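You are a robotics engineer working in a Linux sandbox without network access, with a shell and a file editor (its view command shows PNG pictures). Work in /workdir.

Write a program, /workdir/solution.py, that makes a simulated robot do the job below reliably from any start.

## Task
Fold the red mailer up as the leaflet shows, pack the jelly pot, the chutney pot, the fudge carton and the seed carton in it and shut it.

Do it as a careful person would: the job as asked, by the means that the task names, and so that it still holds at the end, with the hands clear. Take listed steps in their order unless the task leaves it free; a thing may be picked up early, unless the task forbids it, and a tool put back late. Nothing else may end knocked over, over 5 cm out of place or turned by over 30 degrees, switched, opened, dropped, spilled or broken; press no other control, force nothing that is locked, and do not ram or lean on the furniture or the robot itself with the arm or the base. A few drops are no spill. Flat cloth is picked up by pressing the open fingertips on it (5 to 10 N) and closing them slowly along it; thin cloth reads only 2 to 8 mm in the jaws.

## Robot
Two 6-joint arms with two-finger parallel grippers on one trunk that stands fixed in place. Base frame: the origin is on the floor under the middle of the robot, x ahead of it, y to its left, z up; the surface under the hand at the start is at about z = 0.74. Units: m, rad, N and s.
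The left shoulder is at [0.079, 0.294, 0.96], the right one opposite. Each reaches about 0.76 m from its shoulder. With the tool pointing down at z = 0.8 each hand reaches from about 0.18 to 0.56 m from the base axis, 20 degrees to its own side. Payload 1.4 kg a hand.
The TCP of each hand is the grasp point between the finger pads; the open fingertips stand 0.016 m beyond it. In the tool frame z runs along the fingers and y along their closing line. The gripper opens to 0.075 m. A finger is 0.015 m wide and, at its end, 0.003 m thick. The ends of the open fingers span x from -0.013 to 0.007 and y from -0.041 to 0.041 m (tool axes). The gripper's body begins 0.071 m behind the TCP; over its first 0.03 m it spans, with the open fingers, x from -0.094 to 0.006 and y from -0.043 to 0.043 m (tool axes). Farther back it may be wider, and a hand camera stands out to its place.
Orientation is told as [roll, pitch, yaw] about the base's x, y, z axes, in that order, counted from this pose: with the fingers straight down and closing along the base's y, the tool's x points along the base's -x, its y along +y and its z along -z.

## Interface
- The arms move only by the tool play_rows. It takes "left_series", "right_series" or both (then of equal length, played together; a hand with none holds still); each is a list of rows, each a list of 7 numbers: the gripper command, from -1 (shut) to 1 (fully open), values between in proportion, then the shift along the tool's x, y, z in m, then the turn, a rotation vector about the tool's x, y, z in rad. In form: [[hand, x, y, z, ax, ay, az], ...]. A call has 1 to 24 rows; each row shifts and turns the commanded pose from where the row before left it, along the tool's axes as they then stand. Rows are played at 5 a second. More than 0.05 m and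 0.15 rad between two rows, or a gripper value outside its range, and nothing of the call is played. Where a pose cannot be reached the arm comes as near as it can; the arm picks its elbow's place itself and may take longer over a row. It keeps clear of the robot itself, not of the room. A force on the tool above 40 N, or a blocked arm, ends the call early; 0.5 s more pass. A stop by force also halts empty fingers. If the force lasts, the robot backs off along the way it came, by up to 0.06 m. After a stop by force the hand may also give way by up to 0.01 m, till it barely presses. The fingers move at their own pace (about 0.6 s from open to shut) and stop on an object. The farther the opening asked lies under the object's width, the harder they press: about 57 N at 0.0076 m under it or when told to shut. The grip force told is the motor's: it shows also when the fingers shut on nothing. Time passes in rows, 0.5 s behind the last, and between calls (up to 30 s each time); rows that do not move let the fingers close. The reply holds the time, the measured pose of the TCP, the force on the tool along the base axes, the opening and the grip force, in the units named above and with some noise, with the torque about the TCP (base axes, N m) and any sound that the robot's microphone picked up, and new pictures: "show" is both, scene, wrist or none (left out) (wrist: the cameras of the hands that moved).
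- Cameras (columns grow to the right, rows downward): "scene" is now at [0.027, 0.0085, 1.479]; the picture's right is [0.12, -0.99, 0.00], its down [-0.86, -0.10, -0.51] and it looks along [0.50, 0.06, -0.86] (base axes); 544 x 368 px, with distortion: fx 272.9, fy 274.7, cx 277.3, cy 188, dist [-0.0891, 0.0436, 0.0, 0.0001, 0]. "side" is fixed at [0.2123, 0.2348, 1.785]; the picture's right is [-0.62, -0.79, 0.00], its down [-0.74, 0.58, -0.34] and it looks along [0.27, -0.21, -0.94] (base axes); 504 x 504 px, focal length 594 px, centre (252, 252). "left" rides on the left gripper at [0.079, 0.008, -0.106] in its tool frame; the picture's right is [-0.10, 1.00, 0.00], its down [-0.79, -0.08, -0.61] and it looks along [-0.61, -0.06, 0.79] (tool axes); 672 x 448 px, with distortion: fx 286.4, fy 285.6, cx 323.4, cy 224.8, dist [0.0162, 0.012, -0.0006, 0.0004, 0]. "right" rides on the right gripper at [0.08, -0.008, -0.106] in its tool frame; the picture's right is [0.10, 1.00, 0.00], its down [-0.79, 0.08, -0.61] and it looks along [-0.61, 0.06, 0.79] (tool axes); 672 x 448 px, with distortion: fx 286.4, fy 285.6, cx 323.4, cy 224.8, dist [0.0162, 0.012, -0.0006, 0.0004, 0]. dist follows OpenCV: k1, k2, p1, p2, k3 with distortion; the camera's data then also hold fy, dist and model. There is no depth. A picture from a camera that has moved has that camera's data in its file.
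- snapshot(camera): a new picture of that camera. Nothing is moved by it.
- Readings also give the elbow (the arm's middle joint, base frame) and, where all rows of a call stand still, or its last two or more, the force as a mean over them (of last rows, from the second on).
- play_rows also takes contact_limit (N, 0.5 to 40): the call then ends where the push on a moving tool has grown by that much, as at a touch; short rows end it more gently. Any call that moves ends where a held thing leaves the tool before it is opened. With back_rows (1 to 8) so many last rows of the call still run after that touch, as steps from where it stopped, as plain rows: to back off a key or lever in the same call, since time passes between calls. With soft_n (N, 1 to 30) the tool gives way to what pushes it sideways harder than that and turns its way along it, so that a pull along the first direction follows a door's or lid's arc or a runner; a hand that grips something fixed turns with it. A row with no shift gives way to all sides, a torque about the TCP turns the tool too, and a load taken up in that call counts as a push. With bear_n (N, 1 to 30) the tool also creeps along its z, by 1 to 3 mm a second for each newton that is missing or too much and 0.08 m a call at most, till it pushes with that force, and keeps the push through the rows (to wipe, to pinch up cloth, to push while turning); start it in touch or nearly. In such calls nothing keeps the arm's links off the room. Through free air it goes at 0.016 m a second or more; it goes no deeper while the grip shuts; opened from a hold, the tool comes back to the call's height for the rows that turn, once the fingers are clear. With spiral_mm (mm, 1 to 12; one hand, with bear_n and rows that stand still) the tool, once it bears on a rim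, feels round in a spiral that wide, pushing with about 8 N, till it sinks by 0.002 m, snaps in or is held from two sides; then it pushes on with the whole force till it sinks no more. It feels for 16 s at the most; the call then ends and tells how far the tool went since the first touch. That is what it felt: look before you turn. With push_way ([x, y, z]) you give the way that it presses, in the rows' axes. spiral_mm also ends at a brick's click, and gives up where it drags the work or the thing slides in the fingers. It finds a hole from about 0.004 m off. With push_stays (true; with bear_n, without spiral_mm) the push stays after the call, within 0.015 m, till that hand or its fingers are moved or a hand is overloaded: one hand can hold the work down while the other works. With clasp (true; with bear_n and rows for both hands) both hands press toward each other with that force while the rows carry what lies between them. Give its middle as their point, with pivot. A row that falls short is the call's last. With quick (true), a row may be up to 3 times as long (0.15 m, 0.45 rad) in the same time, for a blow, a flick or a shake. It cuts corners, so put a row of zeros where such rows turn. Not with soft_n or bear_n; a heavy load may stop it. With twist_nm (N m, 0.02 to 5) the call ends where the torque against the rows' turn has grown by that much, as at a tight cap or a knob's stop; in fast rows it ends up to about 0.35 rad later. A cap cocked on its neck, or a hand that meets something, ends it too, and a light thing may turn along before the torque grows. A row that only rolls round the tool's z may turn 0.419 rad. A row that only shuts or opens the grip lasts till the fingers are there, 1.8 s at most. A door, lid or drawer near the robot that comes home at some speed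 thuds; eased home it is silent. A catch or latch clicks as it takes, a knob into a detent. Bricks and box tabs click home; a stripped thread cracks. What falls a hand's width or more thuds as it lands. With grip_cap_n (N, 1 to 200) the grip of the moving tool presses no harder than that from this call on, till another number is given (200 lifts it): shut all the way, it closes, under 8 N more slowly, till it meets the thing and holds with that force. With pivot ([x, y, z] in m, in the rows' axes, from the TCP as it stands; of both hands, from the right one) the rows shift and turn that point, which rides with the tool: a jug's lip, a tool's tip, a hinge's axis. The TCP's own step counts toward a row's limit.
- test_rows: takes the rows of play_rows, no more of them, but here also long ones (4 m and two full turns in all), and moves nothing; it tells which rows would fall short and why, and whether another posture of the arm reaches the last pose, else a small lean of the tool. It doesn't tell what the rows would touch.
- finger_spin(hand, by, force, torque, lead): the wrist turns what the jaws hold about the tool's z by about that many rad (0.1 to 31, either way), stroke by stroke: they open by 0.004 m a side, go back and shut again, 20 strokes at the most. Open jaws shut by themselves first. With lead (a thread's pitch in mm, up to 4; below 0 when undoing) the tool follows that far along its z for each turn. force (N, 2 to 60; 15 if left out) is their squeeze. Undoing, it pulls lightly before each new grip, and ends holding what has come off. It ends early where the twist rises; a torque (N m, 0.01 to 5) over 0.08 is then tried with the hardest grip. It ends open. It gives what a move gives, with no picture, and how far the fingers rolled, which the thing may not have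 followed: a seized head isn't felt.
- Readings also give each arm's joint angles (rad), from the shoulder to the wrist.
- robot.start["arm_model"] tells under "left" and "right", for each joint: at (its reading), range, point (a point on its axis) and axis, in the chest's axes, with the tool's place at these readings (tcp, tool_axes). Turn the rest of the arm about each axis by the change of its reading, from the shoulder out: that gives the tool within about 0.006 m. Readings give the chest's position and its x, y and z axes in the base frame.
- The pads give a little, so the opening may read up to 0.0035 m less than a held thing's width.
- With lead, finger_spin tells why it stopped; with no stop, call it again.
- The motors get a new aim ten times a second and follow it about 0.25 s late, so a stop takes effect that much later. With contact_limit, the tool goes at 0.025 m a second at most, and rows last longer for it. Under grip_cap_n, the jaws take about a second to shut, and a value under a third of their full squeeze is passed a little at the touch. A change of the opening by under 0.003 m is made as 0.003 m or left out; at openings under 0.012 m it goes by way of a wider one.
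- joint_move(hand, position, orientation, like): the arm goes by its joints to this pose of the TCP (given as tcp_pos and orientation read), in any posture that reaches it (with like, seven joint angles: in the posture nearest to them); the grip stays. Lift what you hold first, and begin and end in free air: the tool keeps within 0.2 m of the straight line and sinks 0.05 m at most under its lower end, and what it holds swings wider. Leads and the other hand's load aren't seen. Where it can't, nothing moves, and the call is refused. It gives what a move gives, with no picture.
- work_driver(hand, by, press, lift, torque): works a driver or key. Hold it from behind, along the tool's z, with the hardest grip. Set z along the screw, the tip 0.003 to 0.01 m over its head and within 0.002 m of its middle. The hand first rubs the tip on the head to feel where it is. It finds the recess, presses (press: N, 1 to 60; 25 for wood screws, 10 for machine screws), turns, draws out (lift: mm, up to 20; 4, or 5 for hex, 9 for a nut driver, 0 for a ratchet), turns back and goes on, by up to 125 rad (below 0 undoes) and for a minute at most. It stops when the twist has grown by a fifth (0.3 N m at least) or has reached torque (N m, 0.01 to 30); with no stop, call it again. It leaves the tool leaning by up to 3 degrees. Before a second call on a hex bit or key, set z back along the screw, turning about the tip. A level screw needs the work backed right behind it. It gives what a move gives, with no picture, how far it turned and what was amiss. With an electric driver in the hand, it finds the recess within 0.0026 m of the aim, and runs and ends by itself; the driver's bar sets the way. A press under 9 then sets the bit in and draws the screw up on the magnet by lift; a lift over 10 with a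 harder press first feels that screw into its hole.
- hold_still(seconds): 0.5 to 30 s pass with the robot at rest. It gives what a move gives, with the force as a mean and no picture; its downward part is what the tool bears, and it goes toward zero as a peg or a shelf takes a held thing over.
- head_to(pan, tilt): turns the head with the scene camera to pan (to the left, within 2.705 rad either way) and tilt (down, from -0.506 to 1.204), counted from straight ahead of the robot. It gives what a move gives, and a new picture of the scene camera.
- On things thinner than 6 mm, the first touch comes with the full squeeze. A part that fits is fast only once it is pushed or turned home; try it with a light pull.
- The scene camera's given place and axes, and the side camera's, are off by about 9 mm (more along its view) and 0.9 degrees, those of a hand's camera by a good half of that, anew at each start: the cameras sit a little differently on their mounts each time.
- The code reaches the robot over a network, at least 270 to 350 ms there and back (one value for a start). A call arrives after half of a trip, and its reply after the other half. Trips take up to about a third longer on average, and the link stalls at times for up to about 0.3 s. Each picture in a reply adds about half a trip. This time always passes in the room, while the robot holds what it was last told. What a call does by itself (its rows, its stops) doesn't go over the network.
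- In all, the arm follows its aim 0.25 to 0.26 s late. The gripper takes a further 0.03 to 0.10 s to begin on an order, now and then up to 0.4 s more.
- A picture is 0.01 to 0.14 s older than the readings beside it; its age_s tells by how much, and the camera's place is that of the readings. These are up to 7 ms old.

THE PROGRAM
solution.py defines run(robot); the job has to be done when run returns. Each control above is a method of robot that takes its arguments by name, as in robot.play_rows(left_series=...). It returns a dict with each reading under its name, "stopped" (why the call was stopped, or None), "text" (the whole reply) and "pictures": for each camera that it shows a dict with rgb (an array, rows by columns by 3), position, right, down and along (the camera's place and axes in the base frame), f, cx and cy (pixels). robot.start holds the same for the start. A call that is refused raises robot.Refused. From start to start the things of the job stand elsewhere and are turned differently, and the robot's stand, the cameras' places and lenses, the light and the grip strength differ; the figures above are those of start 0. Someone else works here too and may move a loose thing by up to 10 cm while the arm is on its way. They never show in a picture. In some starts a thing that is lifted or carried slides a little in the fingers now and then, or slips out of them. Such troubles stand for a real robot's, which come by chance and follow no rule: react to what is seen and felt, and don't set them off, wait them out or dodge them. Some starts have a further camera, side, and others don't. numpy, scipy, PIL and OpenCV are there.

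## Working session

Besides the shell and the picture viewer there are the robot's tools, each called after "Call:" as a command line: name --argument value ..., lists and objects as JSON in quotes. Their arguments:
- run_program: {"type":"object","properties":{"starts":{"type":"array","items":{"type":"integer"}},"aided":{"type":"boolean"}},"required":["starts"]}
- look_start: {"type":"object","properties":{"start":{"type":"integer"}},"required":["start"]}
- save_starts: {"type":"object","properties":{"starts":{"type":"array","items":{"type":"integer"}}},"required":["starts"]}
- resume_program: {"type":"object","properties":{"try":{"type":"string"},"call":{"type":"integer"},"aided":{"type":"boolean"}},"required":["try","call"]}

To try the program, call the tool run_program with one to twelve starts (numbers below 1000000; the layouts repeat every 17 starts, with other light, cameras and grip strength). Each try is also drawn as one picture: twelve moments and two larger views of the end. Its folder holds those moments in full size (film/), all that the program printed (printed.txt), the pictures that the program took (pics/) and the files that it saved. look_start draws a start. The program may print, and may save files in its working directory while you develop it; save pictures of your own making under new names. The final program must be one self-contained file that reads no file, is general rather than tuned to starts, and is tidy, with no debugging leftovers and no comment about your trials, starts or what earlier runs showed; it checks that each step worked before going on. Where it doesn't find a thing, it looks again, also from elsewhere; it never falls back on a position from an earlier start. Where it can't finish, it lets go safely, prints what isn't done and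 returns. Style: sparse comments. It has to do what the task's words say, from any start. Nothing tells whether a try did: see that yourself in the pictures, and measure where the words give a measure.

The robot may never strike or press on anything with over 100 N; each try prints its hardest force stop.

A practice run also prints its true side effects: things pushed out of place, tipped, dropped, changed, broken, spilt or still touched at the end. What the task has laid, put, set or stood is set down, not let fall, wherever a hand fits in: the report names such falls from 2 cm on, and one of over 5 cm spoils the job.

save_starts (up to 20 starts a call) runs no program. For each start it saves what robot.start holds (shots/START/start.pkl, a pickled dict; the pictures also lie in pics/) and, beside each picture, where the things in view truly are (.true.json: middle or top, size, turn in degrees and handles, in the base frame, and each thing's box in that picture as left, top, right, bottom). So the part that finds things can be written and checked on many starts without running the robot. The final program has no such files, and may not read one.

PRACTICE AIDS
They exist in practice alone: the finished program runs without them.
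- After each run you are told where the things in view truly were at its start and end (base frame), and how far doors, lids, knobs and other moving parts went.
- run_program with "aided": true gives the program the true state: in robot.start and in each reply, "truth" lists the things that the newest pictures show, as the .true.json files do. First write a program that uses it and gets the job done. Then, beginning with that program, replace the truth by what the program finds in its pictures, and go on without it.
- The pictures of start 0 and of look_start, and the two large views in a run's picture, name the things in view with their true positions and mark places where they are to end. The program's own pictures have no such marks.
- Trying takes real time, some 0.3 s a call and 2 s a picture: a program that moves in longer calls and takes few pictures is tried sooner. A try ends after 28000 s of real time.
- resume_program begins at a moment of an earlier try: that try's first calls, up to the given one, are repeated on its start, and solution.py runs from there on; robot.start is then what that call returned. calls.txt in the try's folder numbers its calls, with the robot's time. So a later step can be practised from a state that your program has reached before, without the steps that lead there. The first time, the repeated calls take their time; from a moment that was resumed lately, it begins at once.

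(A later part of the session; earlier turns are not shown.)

```bash
cd /workdir && cat src/fold.py src/walls.py
```

```text
def behind(out, hinge, r, angle, off=0.):
    """A point at r from a hinge of the base, off behind a wall that stands at this angle."""
    return out * (hinge + r * cd(angle) + off * sd(angle)) + UP * (CARD / 2 + r * sd(angle) - off * cd(angle))


class Folding(Dragging):
    """Raises the front and back walls while the blank lies crosswise."""

    def crosswise(self):
        """The hand at the front wall, the hand at the lid, and the way to the robot in the mailer's frame."""
        return ('right', 'left', -U) if cd(self.box.yaw) > 0 else ('left', 'right', U)

    def pad(self, out, side, tip, tilt, gap=.07, forward=0, finger=1):
        """The open hand with its outer (1) or inner (-1) fingertip at tip."""
        along = leaning(out, tilt) * cd(forward) - side * sd(forward)
        return (*self.pose(tip + finger * (UP * sd(tilt) - out * cd(tilt)) * gap / 2, along, side), gap)

    def pushing(self, hand, pose, tip, force):
        """The command for a pose in which the hand pushes at tip with that force, both in the mailer's frame."""
        return (*loaded(hand, *pose[:2], self.box.world(tip), self.box.R @ force), *pose[2:])

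    def finger(self, hand, tip, along, camera, force=0 * U):
        return self.pushing(hand, (*self.pose(tip, along, camera), 0), tip, force)

    def press(self, hand, tip, along, camera, force=17, high=.04):
        """Holds the mailer down with a shut hand."""
        a = self.arms
        self.approach(hand, lambda: self.finger(hand, tip + UP * high, along, camera))
        a.move(hand, self.pose(tip + UP * (high - .025), along, camera))
        a.settle(hand)
        self.holds[hand] = 'base'
        a.move(hand, self.pose(tip, along, camera), self.finger(hand, tip, along, camera, -UP * force), step=.01)
        say(self, 'press', [hand])  #D

    def on_panel(self, name, point, **angles):
        """Where a point of the flat blank is with hinges at these angles, and its panel's turn."""
        R, shift = frames({**self.box.ang, **angles})[name]
        return R @ np.asarray(point, float) + shift, R

    def at_flap(self, hand, name, at, angle, along, camera):
        """The shut hand behind the point `at` of a flap that stands at this angle."""
        return self.finger(hand, self.on_panel(name, (*at, -.0035), **{name: angle})[0], along, camera)

    def push_flap(self, hand, name, at, force, stages, harder=0.):
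        """Folds a flap through stages (angle, fingers, camera) with about that force, and that much harder at the end.
        It pushes more where the hand falls behind."""
        a, m, extra = self.arms, self.box, np.zeros(3)
        for k, (angle, *turn) in enumerate(stages + stages[-1:] * (2 if harder else 1)):
            tip, R = self.on_panel(name, (*at, -.0035), **{name: angle})
            bent = np.clip((angle - m.ang[name]) / (12 + max(0, m.ang[name]) / 2), 0, 1)
            a.move(hand, self.finger(hand, tip, *turn, R[:, 2] * (force * bent + harder * (k >= len(stages))) + extra), step=.012)
            say(self, f'{name} {angle:.0f} {np.round(tip * 1e3)}', [hand])  #D
            extra += .8 * a.lacking(hand, m.world(tip)) @ m.R * (bent > 0)
            extra *= min(1, (force + 1.5) / (np.linalg.norm(extra) + 1e-9))

    def bend(self, hand, name, at, force, stages, seconds, harder=0.):
        """Overfolds a flap, lets the crease take a set, and backs off as the flap springs back."""
        self.push_flap(hand, name, at, force, stages, harder)
        self.wait(seconds)
        say(self, 'held', [hand])  #D
        self.arms.move(hand, *[self.at_flap(hand, name, at, *stage) for stage in stages[::-1] if stage[0] > stages[-1][0] / 2 - 22], step=.02)

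    def fold(self, name, least, act, expected):
        self.until(lambda: self.box.ang[name] > least, act, f'the fold "{name}" does not stay', expected)

    def prise(self):
        """Lifts the lid by friction on its far edge till its creases keep it off the table. True if it held."""
        a, (_, hand, near) = self.arms, self.crosswise()

        def at(beyond, angle, up, along=0., down=0.):
            tip = behind(V, .059, .2255 + beyond, angle, CARD / 2) + UP * up
            return self.pushing(hand, self.pad(V, near, tip, 11 - 1.2 * angle), tip, -along * (V * cd(angle) + UP * sd(angle)) - down * UP)

        self.travel(hand, at(.012, 0, .04))
        a.move(hand, at(.012, 0, .012))
        a.settle(hand)
        a.move(hand, *[at(.012, 0, 0, down=3)] * 2, step=.006)
        floor = self.box.local(a.point(hand))[2] - .035 * sd(11)
        a.move(hand, at(-.012, 0, floor, down=3.2), at(-.005, 0, floor, along=6, down=3.2), step=.006)
        say(self, 'push', [hand])  #D
        a.move(hand, *[at(-.005, x, 0, along=6) for x in np.linspace(0, 32, 9)], step=.012)
        say(self, 'up', [hand])  #D
        self.wait(3)
        held = a.push(hand) @ self.box.R @ V < -2.5
        a.move(hand, at(.025, 32, 0), step=.02)
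        self.look(dict(lid=6 if held else 1))
        say(self, 'prised', [hand])  #D
        return held

    def raise_lid(self):
        a, (f, b, near) = self.arms, self.crosswise()
        self.press(f, vec(0, -.025, CARD), leaning(-V, 47), near)
        self.look()
        if not any(self.prise() for _ in range(4)):
            raise Mishap('the lid does not come off the table')
        self.travel(b, self.pad(V, near, V * .31 + UP * .04, 48))
        a.move(b, self.pad(V, near, V * .303 + UP * .012, 48))
        a.settle(b)
        a.move(b, *[self.pad(V, near, vec(0, v, .004), 48) for v in (.303, .25)], step=.008)
        say(self, 'under', [b])  #D
        arc = [self.pad(V, near, behind(V, .059, .19, x, .003), min(48, 98 - .8 * x)) for x in range(10, 91, 10)]
        a.move(b, *arc, step=.025)
        self.wait(4)
        say(self, 'raised', [b])  #D
        a.move(b, *arc[:3:-1], self.pad(V, near, behind(V, .059, .26, 45), 45), step=.025)
        self.let_go(f, .03)

    def see_saw(self):
        """Tips the blank by its lid to get a finger under the front wall."""
        a, (f, b, near) = self.arms, self.crosswise()

        def on_lid(angle):
            return self.finger(b, behind(V, .059, .15, angle, -.005), leaning(V, 25) - .2 * near, near)

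        def low(v, z):
            return self.finger(f, near * .022 + vec(0, v, z), leaning(-V, 55), near)

        self.travel(f, low(-.15, .03))
        a.move(f, low(-.15, .012))
        self.travel(b, on_lid(self.box.ang['back'] + 40))
        a.move(b, *[on_lid(x) for x in (60, 45, 30, 15)], step=.015)
        say(self, 'tipped')  #D
        a.move(f, low(-.085, .008), step=.015)
        a.move(b, *[on_lid(x) for x in (30, 50, 75)], step=.015)
        self.look(dict(base=0, front=28), dict(base=34))

    def front_wall(self):
        a, (f, b, near) = self.arms, self.crosswise()
        turn, u = (leaning(-V, 55), near), .022 * near[0]
        if self.box.ang['front'] < 30:
            self.see_saw()
        else:
            self.travel(f, self.at_flap(f, 'front', (u, -.14), 20, *turn))
        self.press(b, vec(u, .005, CARD), leaning(V, 25) - .15 * near, near, high=.06)
        self.look(dict(base=0, front=max(30, self.box.ang['front'])))
        if self.box.ang['front'] < 12:
            raise Mishap('the finger is not under the front wall')
        a.move(f, self.at_flap(f, 'front', (u, -.104), 18, *turn), step=.012)
        self.bend(f, 'front', (u, -.104), 5.3, [(x, *turn) for x in (35, 52, 69, 86, 103, 121, 138, 152)], 15, harder=4)
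        a.move(f, self.at_flap(f, 'front', (u, -.15), 40, *turn))
        self.let_go(b, .09)

    def behind_lid(self, *angles):
        return [(x, leaning(V, np.clip(125 - .8 * x, 15, 55)), self.crosswise()[2]) for x in angles]

    def under_lid(self, r, angle):
        return self.at_flap(self.crosswise()[1], 'back', (0, .059 + r), *self.behind_lid(angle)[0])

    def raise_back_wall(self):
        a, (f, b, near) = self.arms, self.crosswise()
        self.press(f, vec(0, .01, CARD), leaning(-V, 25) - .15 * near, near, 14, .06)
        self.look(dict(base=0))
        self.travel(b, self.under_lid(.25, 22))
        a.move(b, *[self.under_lid(*x) for x in ((.2, 28), (.2, 43), (.2, 58), (.195, 72), (.14, 72), (.1, 70))], step=.02)
        say(self, 'under', [b])  #D
        self.bend(b, 'back', (0, .149), 2.4, self.behind_lid(78, 92, 104), 3)
        a.move(b, self.under_lid(.1, 55), self.under_lid(.11, 35), step=.02)
        self.let_go(f, .08)

    def back_wall(self):
        """Overfolds the back wall, with the other hand as a stop at the front."""
        a, (f, b, near) = self.arms, self.crosswise()

        def block(v, z, force=0):
            return self.finger(f, near * .022 + vec(0, v, z), leaning(-V, 55), near, -UP * force)

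        self.travel(b, self.under_lid(.11, 35))
        self.approach(f, lambda: block(-.095, .02))
        a.move(f, block(-.066, .01))
        a.settle(f)
        a.move(f, block(-.066, .002), block(-.066, .002, 6), step=.008)
        say(self, 'block')  #D
        self.bend(b, 'back', (0, .117), 3.8, self.behind_lid(55, 72, 89, 106, 126, 148), 15)
        a.play({b: [self.under_lid(.11, 50)], f: [block(-.07, .012), block(-.12, .04)]})

    def end_walls(self):
        self.fold('back', 26, self.raise_lid, dict(back=33, lid=10))
        self.fold('front', 80, self.front_wall, dict(base=0, front=87, fearL=-14, fearR=-14))
        self.fold('back', 43, self.raise_back_wall, dict(back=50))
        self.fold('back', 77, self.back_wall, dict(back=83, lid=8))


def side_of(hand):
    """With the lid away from the robot: the sign of u on this hand's side, and that side's letter."""
    return (-1, 'L') if hand == 'left' else (1, 'R')


def slant(s, lean, forward):
    """Fingers that come from the mailer's side s and from its front, by these angles."""
    return -s * U * np.tan(np.radians(lean)) + V * np.tan(np.radians(forward)) - UP


def from_behind(stroke, angle):
    """A stroke from the last of its stages on that is well short of a flap at this angle."""
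    return stroke[max(0, sum(stage[0] < angle - 22 for stage in stroke) - 1):]


# A stroke at an ear: its angle, and the slant of the fingers there.
BACK_EAR_OUT = ((-25, 48, 0), (5, 48, 0), (30, 48, 10), (60, 48, 25), (80, 48, 40), (95, 48, 45))
BACK_EAR_IN = ((20, 45, 35), (45, 40, 32), (70, 35, 28), (90, 30, 28), (112, 25, 28), (133, 20, 28), (152, 20, 28))
FRONT_EAR = ((-45, 30, 15), (-20, 30, 15), (0, 30, 15), (22, 30, 12), (45, 30, 8), (68, 28, 5), (90, 25, 3), (112, 22, 0), (133, 20, 0), (152, 20, 0))


class Walls(Folding):
    """Turns the ears in and rolls the side walls over them, with the lid away from the robot."""

    def pinch(self, hand, part, tip, along, camera, force=6, gap=.045):
        """Takes hold of an upright part from above and presses the mailer down by it."""
        if self.holds.get(OTHER[hand]) in ('front', 'ear'):
            self.aside(OTHER[hand])
        self.approach(hand, lambda: (*self.pose(tip + UP * .05, along, camera), gap))
        a, at = self.arms, self.pose(tip, along, camera)
        a.move(hand, self.pose(tip + UP * .045, along, camera))
        a.settle(hand)
        a.move(hand, at, step=.02)
        self.holds[hand] = part
        a.move(hand, *[(*at, g) for g in (.012, .012, 0, 0, 0)], self.finger(hand, tip, along, camera, -UP * force))
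        say(self, 'pinch', [hand])  #D
        self.check_hold(hand)

    def check_hold(self, hand):
        if not .0008 < self.arms.opening(hand) < .013:
            raise Mishap(f'the {hand} hand has no hold')

    def hold_front(self, hand):
        s, _ = side_of(hand)
        if self.holds.get(hand) != 'front':
            u, z, lean, gap = (.048, .04, 45, .03) if self.packed else (.055, .027, 33, .045)
            self.pinch(hand, 'front', vec(s * u, -.0605, z), slant(s, lean, 0), s * U, 6.5, gap)
            self.look(dict(front=89))

    def hold_ear(self, hand):
        """Takes a back ear and stands the back wall upright by it; a leaning wall's ear would block the side wall."""
        s, letter = side_of(hand)

        def grip(back):
            tip, _ = self.on_panel('bear' + letter, (s * .136, .087, CARD / 2), back=back, **{'bear' + letter: 90})
            return tip, rx(back - 90) @ slant(s, 0, 49), -V

        if self.holds.get(hand) != 'ear':
            self.pinch(hand, 'ear', *grip(self.box.ang['back']), force=0)
            self.arms.move(hand, self.finger(hand, *grip(92), -UP * 5), step=.01, turn=.06)
            say(self, 'ear held', [hand])  #D
            self.look(dict(back=89))

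    def hold_side(self, hand):
        if self.holds.get(hand) != 'side':
            self.pinch(hand, 'side', vec(side_of(hand)[0] * .0995, -.01, .032), slant(0, 0, 28), -V, force=8)
            self.look()

    def turn(self):
        """Takes the mailer by its front wall and turns its lid away from the robot."""
        a, hand = self.arms, 'left' if cd(self.box.yaw) > 0 else 'right'
        s, _ = side_of(hand)
        tip, turn, way = vec(0, -.061, .027), (slant(s, 18, 0), s * U), []
        self.aside()
        self.pinch(hand, 'front', tip, *turn, force=0)
        m = self.box
        for f in np.linspace(0, 1, 9):
            self.box = m.moved(*(vec(.41, 0) - m.o[:2]) * f ** 3, f * wrap(-90 - m.yaw, 180))
            way.append(self.pose(tip + UP * .002, *turn))
        try:
            a.move(hand, *way, self.pose(tip, *turn), turn=.08)
        finally:
            closing = a.pose(hand)[1] @ way[0][1].T
            yaw = m.yaw + np.degrees(np.arctan2(closing[1, 0], closing[0, 0]))
            self.box = Mailer((*(a.point(hand) - rz(yaw) @ tip)[:2], TABLE), yaw, m.ang)
        say(self, 'turned', [hand])  #D
        self.aside()

    def face_robot(self):
        self.until(lambda: np.linalg.norm(self.box.o[:2] - (.41, 0)) < .025 and abs(wrap(self.box.yaw + 90, 180)) < 10,
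                   self.turn, 'the mailer does not turn', dict(front=86, back=77))

    def ear(self, hand, name, camera, stroke, seconds):
        a, (s, _), t = self.arms, side_of(hand), 1 if name[0] == 'b' else -1
        self.hold_front(OTHER[hand])
        stages = [(angle, slant(s, lean, forward), camera) for angle, lean, forward in from_behind(stroke, self.box.ang[name])]

        def beside(stage, r, z):
            return self.at_flap(hand, name, (s * (.1 + r), t * (.059 + z)), *stage)

        self.travel(hand, beside(stages[0], .08, .05))
        a.move(hand, beside(stages[0], .075, .025), beside(stages[0], .035, .025))
        a.settle(hand)
        self.bend(hand, name, (s * .135, t * .084), 1.7, stages[1:], seconds)
        last = next(stage for stage in stages if stage[0] > stages[-1][0] / 2 - 22)
        a.move(hand, beside(last, .06, .035), beside(last, .085, .065), step=.02)

    def ears(self, hand):
        s, letter = side_of(hand)
        for name, least, camera, stroke, seconds in (('bear' + letter, 36, -V, BACK_EAR_OUT, 2), ('bear' + letter, 76, s * U, BACK_EAR_IN, 5),
                                                     ('fear' + letter, 76, s * U, FRONT_EAR, 5)):
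            self.fold(name, least, lambda: self.ear(hand, name, camera, stroke, seconds), {name: .57 * stroke[-1][0]})

    def tipped(self, pose, out, angle):
        """A holding hand's pose with the mailer's side `out` raised by that angle."""
        m = self.box
        turn, pivot = rotv(m.R @ np.cross(out, UP) * np.radians(angle)), m.world(-out * .16)
        return pivot + turn @ (pose[0] - pivot) + UP * .004, turn @ pose[1]

    def inner_finger(self, hand, tip, tilt, gap, force=0 * U, forward=28):
        return self.pushing(hand, self.pad(side_of(hand)[0] * U, -V, tip, tilt, gap, forward, -1), tip, force)

    def raise_side(self, hand):
        """Stands a side flap up. The holding hand tips the mailer a little, so that a finger gets under the flap."""
        a, holder, (s, letter) = self.arms, OTHER[hand], side_of(hand)
        out = s * U

        def low(u, z=.011):
            return self.inner_finger(hand, out * u + UP * z, 48, 0, forward=10)

        self.travel(hand, low(.25, .04))
        a.move(hand, low(.245))
        a.settle(hand)
        down, level = a.aim[holder], a.pose(holder)
        a.move(holder, level, *[self.tipped(level, out, 5.5)] * 2, step=.01)
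        say(self, 'tipped')  #D
        try:
            a.move(hand, low(.205), step=.012)
        finally:
            a.move(holder, level, down, step=.01)
        say(self, 'down')  #D
        self.look({'outer' + letter: 7})
        a.move(hand, *[self.inner_finger(hand, behind(out, .103, .1, x, .005), 48 - x / 20, x / 90 * .04,
                                         1.3 * (UP * cd(x) - out * sd(x)), 10 + x / 5) for x in range(15, 91, 15)], step=.012)
        self.look({'outer' + letter: 84, 'top' + letter: 8, 'inner' + letter: 7})
        say(self, 'upright', [hand])  #D

    def raise_side_again(self, hand):
        """Stands up a side wall that has sprung open."""
        s, letter = side_of(hand)

        def at(angle, r=.05, force=0.):
            tip = behind(s * U, .103, r, angle, .003)
            return self.pushing(hand, self.pad(s * U, -V, tip, min(55, 69 - .45 * angle), OPEN, 10 + angle / 5), tip, force * (UP * cd(angle) - s * U * sd(angle)))

        start = min(self.box.ang['outer' + letter], 50) - 10
        self.travel(hand, at(start, .1))
        self.arms.move(hand, *[at(start + f * (90 - start), force=3.5 * f) for f in np.linspace(0, 1, 5)], step=.012)
        self.look({'outer' + letter: 90})
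        say(self, 'upright', [hand])  #D

    def roll_side(self, hand):
        """Rolls the inner wall over with one finger and squeezes it against the outer wall."""
        a, (s, letter) = self.arms, side_of(hand)
        out, bent = s * U, self.box.ang['top' + letter] + self.box.ang['inner' + letter]

        def rolled(bend, tilt, gap, push):
            tip = (out * (.103 - .0068 * sd(bend / 2) - .038 * sd(bend) + .003 * cd(bend))
                   + UP * (.0597 + .0068 * cd(bend / 2) + .038 * cd(bend) + .003 * sd(bend)))
            return self.inner_finger(hand, tip, tilt, gap, -push * UP * sd(bend) - out * max(push * cd(bend), 3.5 * (bent > 50)))

        def astride(z, tilt, gap, force=0 * U):
            tip = out * .1045 + UP * z
            return self.pushing(hand, self.pad(out, -V, tip, tilt, gap, 28), tip, force)

        a.move(hand, *[rolled(*x) for x in ((22, 42, .055, 3), (45, 40, .06, 3), (68, 35, .06, 3), (90, 30, .058, 3),
                                            (112, 18, .049, 4), (135, 6, .04, 6)) if x[0] > min(bent - 25, 80)], step=.008)
        say(self, 'rolled', [hand])  #D
        for down in (3, 6, 9):
            a.move(hand, astride(.024, 0, .032, -UP * down), *[astride(.016, 0, .028, -UP * down)] * 2, step=.006)
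            say(self, 'deep', [hand])  #D
            if self.box.local(a.point(hand))[2] < .018:
                break
        else:
            raise Mishap('the inner wall does not go down')
        self.holds[hand] = 'side'
        for tilt, gap in ((0, .028), (4, .022), (9, .016), (9, .011), (4, 0), (0, 0)):
            a.move(hand, *[astride(.013, tilt, gap)] * 2)
            say(self, f'{tilt} {gap}', [hand])  #D
        p, R = a.pose(hand)
        with suppress(Mishap):
            a.move(hand, *[(*loaded(hand, p, R, p, self.box.R @ unit(slant(0, 0, 18)) * 22), 0)] * 3, step=.008, grip_cap_n=10)
        self.wait(2)
        say(self, 'dragged', [hand])  #D
        self.let_go(hand, .075)

    def seat(self, hand):
        """Presses the tabs home. True if the wall's top bore the push."""
        s, _ = side_of(hand)
        self.press(hand, vec(s * .0955, -.012, .0625), -UP, s * U, force=21)
        self.wait(1)
        say(self, 'seated', [hand])  #D
        height = self.box.local(self.arms.point(hand))[2]
        self.let_go(hand, .1 - height)
        return height > .05

    def side_wall(self, hand, hold):
        a, (_, letter) = self.arms, side_of(hand)
        clicks, presses, names = a.clicks, [], [panel + letter for panel in ('outer', 'top', 'inner')]
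        shut, sprung = dict(zip(names, (90, 82, 98))), dict(zip(names, (58, 38, 66)))

        def stands():
            outer, top, inner = [self.box.ang[name] for name in names]
            return outer > 75 and top + inner > 155

        def roll():
            hold(OTHER[hand])
            if not stands():
                (self.raise_side if self.box.ang[names[0]] < 25 else self.raise_side_again)(hand)
                if self.box.ang[names[0]] < 68:
                    raise Mishap('the side flap has not come up')
                self.roll_side(hand)
                self.look(shut, sprung)
                say(self, 'let go', [hand])  #D
            if stands():
                presses.append(self.seat(hand))

        self.until(lambda: stands() and (a.clicks > clicks or sum(presses) > 1), roll, 'a side wall does not lock', shut, sprung, tries=5)

    def side_walls(self):
        self.side_wall('left', self.hold_ear)
        self.side_wall('right', self.hold_side)
```

```bash
cd /workdir && cat src/goods.py src/drag.py src/pack.py src/lid.py
```

```text
GRASP = vec(-.002, 0, .008)
# Each good's place in the tray and the tilt of the fingers that set it there.
SLOTS_IN_TRAY = {'jelly pot': ((-.046, .029), 33), 'chutney pot': ((-.046, -.02), 25),
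                 'fudge carton': ((.052, .004), 28), 'seed carton': ((.003, .004), 28)}


def gripping(name, at, heading, tilt, up=0.):
    """The hand at a good that stands on `at`, its fingers pointing toward heading and its camera back."""
    ahead = vec(cd(heading), sd(heading), 0)
    return tool(at + UP * (.004 + .45 * GOODS[name][0][2] + up), leaning(-ahead, tilt), -ahead, GRASP)


def bearing(hand, at):
    return np.degrees(np.arctan2(at[1] - .3 * SIDE[hand], at[0] - .06))


class Handling(Job):
    def find_goods(self, *wanted):
        """Looks for the goods that are not packed yet, from further places while a wanted one is missing."""
        names, self.goods = [name for name in GOODS if name not in self.packed], {}
        looks = [('scene', None)] + [(hand, (x, y, .18, 90, tilt, 90)) for x, y, tilt in ((.36, .42, 5), (.5, .25, 15), (.3, .2, 0)) for hand in SIDE]
        for camera, place in looks:
            if place:
                self.travel(camera, (*stance(camera, *place), OPEN))
            for name, (at, yaw) in find_goods(self.view(camera), self.table, names).items():
                if all(np.linalg.norm(at - other) > .036 for other, _ in self.goods.values()):
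                    self.goods.setdefault(name, (at, yaw))
            if place:
                self.aside(camera)
            if all(name in self.goods for name in wanted or names):
                return
        raise Trouble('not to be seen: ' + ', '.join(name for name in names if name not in self.goods))

    def grips(self, name, tilts, crosswise=False):
        """The ways to grip a good, best first: hand, heading, tilt and the width between the jaws."""
        (at, yaw), (length, width, _), out = self.goods[name], GOODS[name][0], []
        hand = 'left' if at[1] > 0 else 'right'
        radial = bearing(hand, at)
        if 'pot' in name:
            ways = [(radial + turn, width) for turn in range(-105, 106, 15)]
        else:
            ways = [(yaw + turn, length if turn % 180 else width) for turn in range(0, 360, 90 if crosswise else 180)]
        for heading, size in ways:
            space = self.space(hand, min(OPEN, size + .028), without=(name,))
            for tilt in tilts:
                room = space.room(*[gripping(name, at, heading, tilt, up) for up in (.012, .04, .07)])
                if room > .003:
                    out.append((min(room, .012) - 4e-5 * (abs(wrap(heading - radial, 180)) + abs(tilt - 20)) - .3 * (size - width), hand, heading, tilt, size))
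        return [way[1:] for way in sorted(out, reverse=True)]

    def take(self, name, hand, heading, tilt, size):
        """Grips a good and lifts it."""
        a, (seen, yaw), gap = self.arms, self.goods[name], min(OPEN, size + .028)
        self.travel(hand, (*gripping(name, seen, heading, tilt, .06), gap))
        miss, at, turned = match_good(self.view(hand), name, seen)
        turn = wrap(turned - yaw, 90)
        print(name, 'miss', miss, at - seen, turn, heading, tilt)  #D
        if miss > .35 or abs(turn) > 12 or np.abs(at - seen).max() > .017:
            raise Mishap(f'the {name} is no longer where it was')

        def over(up, gap):
            return (*gripping(name, at, heading + turn, tilt, up), gap)

        a.move(hand, over(.045, gap))
        a.settle(hand)
        a.move(hand, over(0, gap), over(0, gap), step=.015)
        a.move(hand, *[over(0, 0)] * 3, grip_cap_n=14)
        say(self, 'gripped', [hand])  #D
        if abs(a.opening(hand) - size) > .006:
            raise Mishap(f'the {name} is not in the fingers')
        a.move(hand, *[over(.025, 0)] * 2, step=.015, carrying=True)
        del self.goods[name]

    def carry(self, name, hand, tilt, size, at, heading, high):
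        """Sets the held good down on `at`, coming from that high, or else puts it back."""
        a, (length, width, height) = self.arms, GOODS[name][0]
        p, R = gripping(name, np.zeros(3), 0, tilt)
        load = [(vec(x * (length + width - size), y * size, z * height) / 2 - p) @ R for x in (-1, 0, 1) for y in (-1, 0, 1) for z in (0, 2)]
        trail = a.trail[hand]

        def over(up):
            return gripping(name, at, heading, tilt, up)

        try:
            self.travel(hand, over(high), load=load)
            a.settle(hand, carrying=True)
            held = at + UP * high + a.point(hand, GRASP) - a.aim[hand][0] - a.aim[hand][1] @ GRASP
            miss, seen, _ = match_good(self.view(hand), name, held, .012)
            print(name, 'in hand', miss, self.box.R.T @ (seen - held))  #D
            if miss < .3:
                at = at - (seen - held)
            a.move(hand, over(high), over(.015), over(-.002), over(-.002), step=.015, carrying=True)
            say(self, 'down', [hand])  #D
            if a.opening(hand) < size - .012:
                raise Mishap(f'the {name} has slipped out')
            if a.pose(hand)[0][2] > over(.012)[0][2]:
                raise Mishap(f'the {name} does not go down')
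        except Mishap:
            if a.opening(hand) > size - .012 and a.trail[hand] is not trail:
                a.move(hand, *a.trail[hand][:1], step=.02)
                self.travel(hand, trail[-1], load=load)
                a.trail[hand] = trail
            raise
        a.move(hand, *[(*a.pose(hand), size + .009)] * 3, grip_cap_n=200)
        a.move(hand, a.raised(hand, max(high + .015, .05)), step=.025)

    def in_the_way(self, at, margin=0.):
        return (at[0] < .66 and abs(at[1]) < .42 + margin) or np.linalg.norm(at - self.box.o) < .33 + margin

    def parking(self, name, hand, tilt, size):
        """A free place at the side, and the hand's heading there."""
        start, width, out = self.goods[name][0], GOODS[name][0][1], []
        space = self.space(hand, size + .009, without=(name,))
        for x in np.arange(.3, .56, .025):
            for y in np.arange(.45, .58, .025):
                at = vec(x, y * SIDE[hand], TABLE)
                free = min([.11] + [np.linalg.norm(at - other) for n, (other, _) in self.goods.items() if n != name])
                if self.table.holds(at, .055) and not self.in_the_way(at, .025) and free > .085:
                    for turn in (0, -25, 25) if size == width else (-90, 90, -65, 65):
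                        heading = bearing(hand, at) + turn
                        cost = np.linalg.norm(at - (.4, .46 * SIDE[hand], TABLE)) + .2 * np.linalg.norm(at - start) - 2 * free + 1e-3 * abs(turn)
                        out.append((cost, at, heading))
        for _, at, heading in sorted(out, key=lambda o: o[0]):
            if space.room(*[gripping(name, at, heading, tilt, up) for up in (.012, .05)]) > .006:
                return at, heading
        return None

    def park(self, *names):
        """Moves one of these goods to the side, where it is easy to take again."""
        for name in names:
            for hand, heading, tilt, size in self.grips(name, (10, 20, 30, 40, 47, 0, -30), crosswise=True):
                place = self.parking(name, hand, tilt, size)
                if place:
                    self.take(name, hand, heading, tilt, size)
                    self.carry(name, hand, tilt, size, *place, .025)
                    self.aside(hand)
                    return
        raise Trouble(f'the {names[0]} cannot be gripped where it is')

    def make_room(self):
        def crowding():
            return sorted((name for name, (at, _) in self.goods.items() if self.in_the_way(at)), key=lambda n: -abs(self.goods[n][0][1]))

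        def clear():
            self.look_at_blank()
            self.find_goods()
            return not crowding()

        self.until(clear, lambda: self.park(*crowding()), 'the goods cannot be moved out of the way', tries=10)


def _blank_depth(cell=.002):
    mask = np.zeros((260, 260), np.uint8)
    for *_, poly in PANELS.values():
        cv2.fillPoly(mask, [np.round((poly + (.26, .16)) / cell).astype(np.int32)], 1)
    return cv2.distanceTransform(mask, cv2.DIST_L2, 5) * cell


DEPTH = _blank_depth()


def depth_on_blank(uv):
    i = np.clip(np.round((uv[..., :2] + (.26, .16)) / .002).astype(int), 0, 259)
    return DEPTH[i[..., 1], i[..., 0]]


def pressing(hand, tip):
    out = vec(tip[0] - .06, tip[1] - .3 * SIDE[hand], 0)
    far = np.clip((np.linalg.norm(out) - .4) / .15, 0, 1)
    return tool(tip, vec(0, -.25 * SIDE[hand], -1) + .5 * far * unit(out), -U)


class Dragging(Handling):
    def overlap(self, m):
        """How far a flat blank would reach into the leaflet."""
        rim = m.world(EDGE_AT)
        return (rim[:, 0] - self.table.far(rim[:, 1])).max()

    def strokes(self, shift, turn):
        """Two fingertip paths that drag the blank by shift and turn; the tips slip, so they go twice as far."""
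        m, n = self.box, 6
        grid = np.array([(u, v, 0) for u in np.arange(-.21, .22, .02) for v in np.arange(-.1, .28, .02)])
        path = [m.world(grid[depth_on_blank(grid) > .012])]
        ok = np.ones(len(path[0]), bool)
        for i in range(n):
            o = m.o + shift * i / n
            path.append((path[-1] - o) @ rz(2 * turn / n).T + o + 2 * shift / n)
            after = Mailer(m.o + shift * (i + 1) / n, m.yaw + turn * (i + 1) / n)
            ok &= depth_on_blank(after.local(path[-1])) > .015
        path = np.array(path)
        ok &= self.table.holds(path, .02).all(0) & (np.linalg.norm(path[-1] - path[0], axis=1) < .2)
        can = {}
        for hand in SIDE:
            space = self.space(hand, 0, without=(*NAMES, OTHER[hand]))
            can[hand] = path[:, [k for k in np.flatnonzero(ok) if (path[:, k, 1] * SIDE[hand]).min() > -.15 and
                                 space.room(*[pressing(hand, p + UP * .03) for p in path[::3, k]]) > .012]]
            if not can[hand].size:
                return None
        d = can['left'][:, :, None] - can['right'][:, None]
        apart = np.linalg.norm(d, axis=3).min(0)
        centre = np.linalg.norm((can['left'][0, :, None] + can['right'][0, None]) / 2 - m.world((0, .05, 0)), axis=2)
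        score = np.where((d[..., 1].min(0) > .12) & (apart > .17), np.minimum(apart, .26) - .5 * centre, -1)
        i, j = np.unravel_index(score.argmax(), score.shape)
        return None if score[i, j] < 0 else {'left': can['left'][:, i], 'right': can['right'][:, j]}

    def drag_toward(self, goal):
        a, m = self.arms, self.box
        shift, turn = goal.o - m.o, wrap(goal.yaw - m.yaw, 180)
        say(self, f'drag {shift} {turn:.0f}', [])  #D
        for part in (1, .75, .55, .4, .3, .2, .12):
            over = max(self.overlap(m.moved(*shift[:2] * part * f, turn * part * f)) + .008 for f in (.5, .75, 1))
            step = shift * part - U * max(0, 1.5 * over)
            paths = self.strokes(step, turn * part)
            if paths:
                break
        else:
            raise Trouble('no way to drag the blank')
        a.play({h: a.swing(h, ik(h, *pressing(h, p[0] + UP * .05))[0]) + [(*pressing(h, p[0] + UP * .03), 0)] * 2 for h, p in paths.items()})
        ways = {h: [pressing(h, q - UP * .009) for q in (*p[:-1], p[-1] + .012 * unit(p[-1] - p[-2]))] + [pressing(h, p[-1] + UP * .07)]
                for h, p in paths.items()}
        try:
            a.play(ways, step=.015)
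            self.box = m.moved(*step[:2], turn * part)
        except Mishap:
            a.play({h: [a.raised(h, .07)] for h in SIDE}, step=.015)

    def drag(self):
        """Drags the flat blank to the middle, with its lid toward the left or the right."""
        yaw = 0 if abs(wrap(self.box.yaw, 180)) < 90 else 180
        goal = Mailer((.395, -.02 * cd(yaw), TABLE), yaw)
        goal = goal.moved(x=min(0, -self.overlap(goal) - .01))

        def there():
            self.look_at_blank()
            return np.linalg.norm(goal.o - self.box.o) < .012 and abs(wrap(yaw - self.box.yaw, 180)) < 4

        self.until(there, lambda: self.drag_toward(goal), 'the blank does not come into place', tries=16)


class Packing(Walls):
    def lean_lid(self, hand='right'):
        """Leans the lid back, out of the hands' way."""
        a, (s, _) = self.arms, side_of(hand)

        def at(angle, r=.09):
            return self.finger(hand, vec(s * .04, .0575 + r * sd(angle), .06 + r * cd(angle)), slant(s, 20, 62), -V)

        self.aside(OTHER[hand])
        self.approach(hand, lambda: at(-40, .11))
        a.move(hand, *[at(x) for x in (-20, 0, 20, 42)], step=.02)
        self.wait(2)
        say(self, 'leant', [hand])  #D
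        a.move(hand, at(20), at(-10), at(-40, .11), step=.025)
        self.aside(hand)

    def in_tray(self, at):
        return (np.abs(self.box.local(at)[:2]) < (.08, .045)).all()

    def pack(self, name):
        slot, tilt = SLOTS_IN_TRAY[name]
        self.find_goods(name)
        if self.in_tray(self.goods[name][0]):
            self.packed.append(name)
            return
        ways = self.grips(name, (tilt, tilt + 5, tilt - 5))
        if not ways:
            self.park(name)
            return
        hand, heading, tilt, size = ways[0]
        self.take(name, hand, heading, tilt, size)
        self.look()
        place = self.box.world((*slot, CARD))
        self.carry(name, hand, tilt, size, place, self.box.yaw + 90, .075)
        miss, at, yaw = match_good(self.view(hand), name, place)
        print(name, 'packed', miss, self.box.local(at), wrap(yaw - self.box.yaw - 90, 90), self.box.local(self.robot.true(self.robot.T[name]['centre'])) if name in self.robot.T else '')  #D
        if miss < .4 and self.in_tray(at):
            self.packed.append(name)
        self.aside(hand)

    def pack_all(self):
        self.until(lambda: self.box.ang['lid'] + self.box.ang['back'] < 82, self.lean_lid, 'the lid does not lean back', dict(lid=-15))
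        for name in SLOTS_IN_TRAY:
            self.until(lambda: name in self.packed, lambda: self.pack(name), f'the {name} is not packed', tries=6)


def coming(s, azimuth, tilt):
    """Fingers and camera of a hand that comes from the mailer's side s (azimuth 0) or from its front (90)."""
    out = s * U * cd(azimuth) - V * sd(azimuth)
    return leaning(out, tilt), out


# A stroke at a wing: its angle, and the azimuth that the fingers come from.
WING = ((-30, -14), (0, -14), (25, -9), (50, 4), (75, 20), (100, 37), (125, 52), (152, 66))


class Closing(Packing):
    def tuck_grip(self, hand, lid=0, tuck=0, out=0., down=0):
        s, _ = side_of(hand)
        along = vec(-s * sd(38), -cd(38), 0)
        tip, R = self.on_panel('tuck', vec(s * .028, .256, CARD / 2) - along * out, lid=lid, tuck=tuck)
        return self.pushing(hand, self.pose(tip, R @ along, s * U), tip, vec(0, sd(lid) * .8, -1) * down)

    def hold_tuck(self, hand):
        """Takes the lid by its tuck flap and holds it upright."""
        a = self.arms

        def grip(out=0.):
            return self.tuck_grip(hand, self.box.ang['lid'], self.box.ang['tuck'], out)

        if self.holds.get(hand) == 'tuck':
            return
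        if self.holds.get(OTHER[hand]) == 'tuck':
            self.aside(OTHER[hand])
            self.look(dict(lid=-10))
        self.approach(hand, lambda: (*grip(.06), .05))
        a.move(hand, grip(.055))
        a.settle(hand)
        a.move(hand, grip(), step=.02)
        self.holds[hand] = 'tuck'
        a.move(hand, *[(*grip(), gap) for gap in (.012, .012, 0, 0, 0)], self.tuck_grip(hand, down=5), step=.02)
        self.look(dict(lid=0, tuck=0))
        say(self, 'tuck held', [hand])  #D
        self.check_hold(hand)

    def wing(self, hand):
        a, (s, letter) = self.arms, side_of(hand)
        name = 'wing' + letter
        self.hold_tuck(OTHER[hand])
        stages = [(angle, *coming(s, azimuth, 50)) for angle, azimuth in from_behind(WING, self.box.ang[name])]

        def beside(stage, r):
            return self.at_flap(hand, name, (s * (.092 + r), .183), *stage)

        self.travel(hand, beside(stages[0], .08))
        a.move(hand, beside(stages[0], .037))
        a.settle(hand)
        self.bend(hand, name, (s * .129, .183), 3.2, stages[1:], 5)
        a.move(hand, beside((55, *coming(s, 8, 50)), .05), beside((50, *coming(s, 5, 50)), .1), step=.02)

    def turn_tuck(self, hand='right'):
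        """Turns the held tuck flap over; the lid leans back to add to what the wrist can turn."""
        a = self.arms
        self.hold_tuck(hand)
        self.hold_front(OTHER[hand])
        for lid, tuck in ((0, 30), (-8, 65), (-22, 97), (-35, 112), (-45, 124)):
            a.move(hand, self.tuck_grip(hand, lid, tuck, down=2))
            say(self, f'turn {lid} {tuck}', [hand])  #D
        self.wait(6)
        a.move(hand, *[self.tuck_grip(hand, lid, tuck, down=1) for lid, tuck in ((-30, 105), (-10, 84), (3, 74))])
        say(self, 'back', [hand])  #D
        self.let_go(hand)

    def fork(self, hand, lid, tuck, inward=0., closing=0., wider=0., up=0., r=.035):
        """The open hand with its front fingertip on the tuck flap and its rear one on the lid."""
        s, pitch = side_of(hand)[0], .55 * max(lid, 0)
        tip = self.on_panel('tuck', (s * .02, .232 + r, -.001), tuck=tuck, lid=lid)[0] + UP * up
        gap = (r * sd(tuck) + .003) / cd(lid - pitch) + wider
        pose = self.pose(tip + rx(pitch) @ V * gap / 2, rx(pitch) @ slant(s, 35, 0), s * U)
        return self.pushing(hand, (*pose, gap), tip, rx(lid) @ (-inward * UP - closing * V))

    def on_lid(self, hand, z, force=0., u=.05):
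        s, _ = side_of(hand)
        return self.finger(hand, vec(s * u, -.02, z), *coming(s, 15, 45), -UP * force)

    def shut(self, hand='right'):
        a, other = self.arms, OTHER[hand]

        def over(up):
            return self.fork(hand, self.box.ang['lid'], self.box.ang['tuck'], up=up, r=.04, wider=.016)

        self.travel(other, self.on_lid(other, .13, u=.17))
        self.approach(hand, lambda: over(.04))
        a.move(hand, over(.012))
        a.settle(hand)
        a.move(hand, over(0), step=.01)
        for x in ((0, 85, 2.5, 0, .016), (0, 100, 4.5, 0, .016), (0, 112, 6.5, 0, .016), (0, 112, 6.5), (15, 112, 5, 1), (32, 112, 4, 1.5),
                  (48, 112, 3, 2), (60, 112, 2.5, 2), (70, 110, 2, 2.2), (78, 103, 2, 2.5)):
            a.move(hand, *[self.fork(hand, *x)] * 2, step=.01)
            say(self, f'fork {x}', [hand])  #D
        a.move(other, self.on_lid(other, .115), self.on_lid(other, .08, 3), step=.015)
        say(self, 'over')  #D
        p, R = a.pose(hand)
        a.move(hand, (p - R[:, 2] * .01, R), (p - R[:, 2] * .08, R), step=.012)
        say(self, 'out')  #D
        for z, f in ((.07, 4), (.061, 5), (.061, 10)):
            a.move(other, *[self.on_lid(other, z, f)] * 2, step=.01)
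            say(self, f'press {f}', [other])  #D
        self.wait(4)
        a.move(other, self.on_lid(other, .065), self.on_lid(other, .13), step=.015)

    def fold_lid_flaps(self):
        for hand in ('right', 'left'):
            name = 'wing' + side_of(hand)[1]
            self.fold(name, 84, lambda: self.wing(hand), {name: 92})
        self.fold('tuck', 60, self.turn_tuck, dict(lid=0, tuck=68))

    def shut_lid(self):
        self.until(lambda: self.box.ang['lid'] > 84, self.shut, 'the lid does not stay shut', dict(lid=90, tuck=90), dict(lid=53, tuck=60), tries=1)
```

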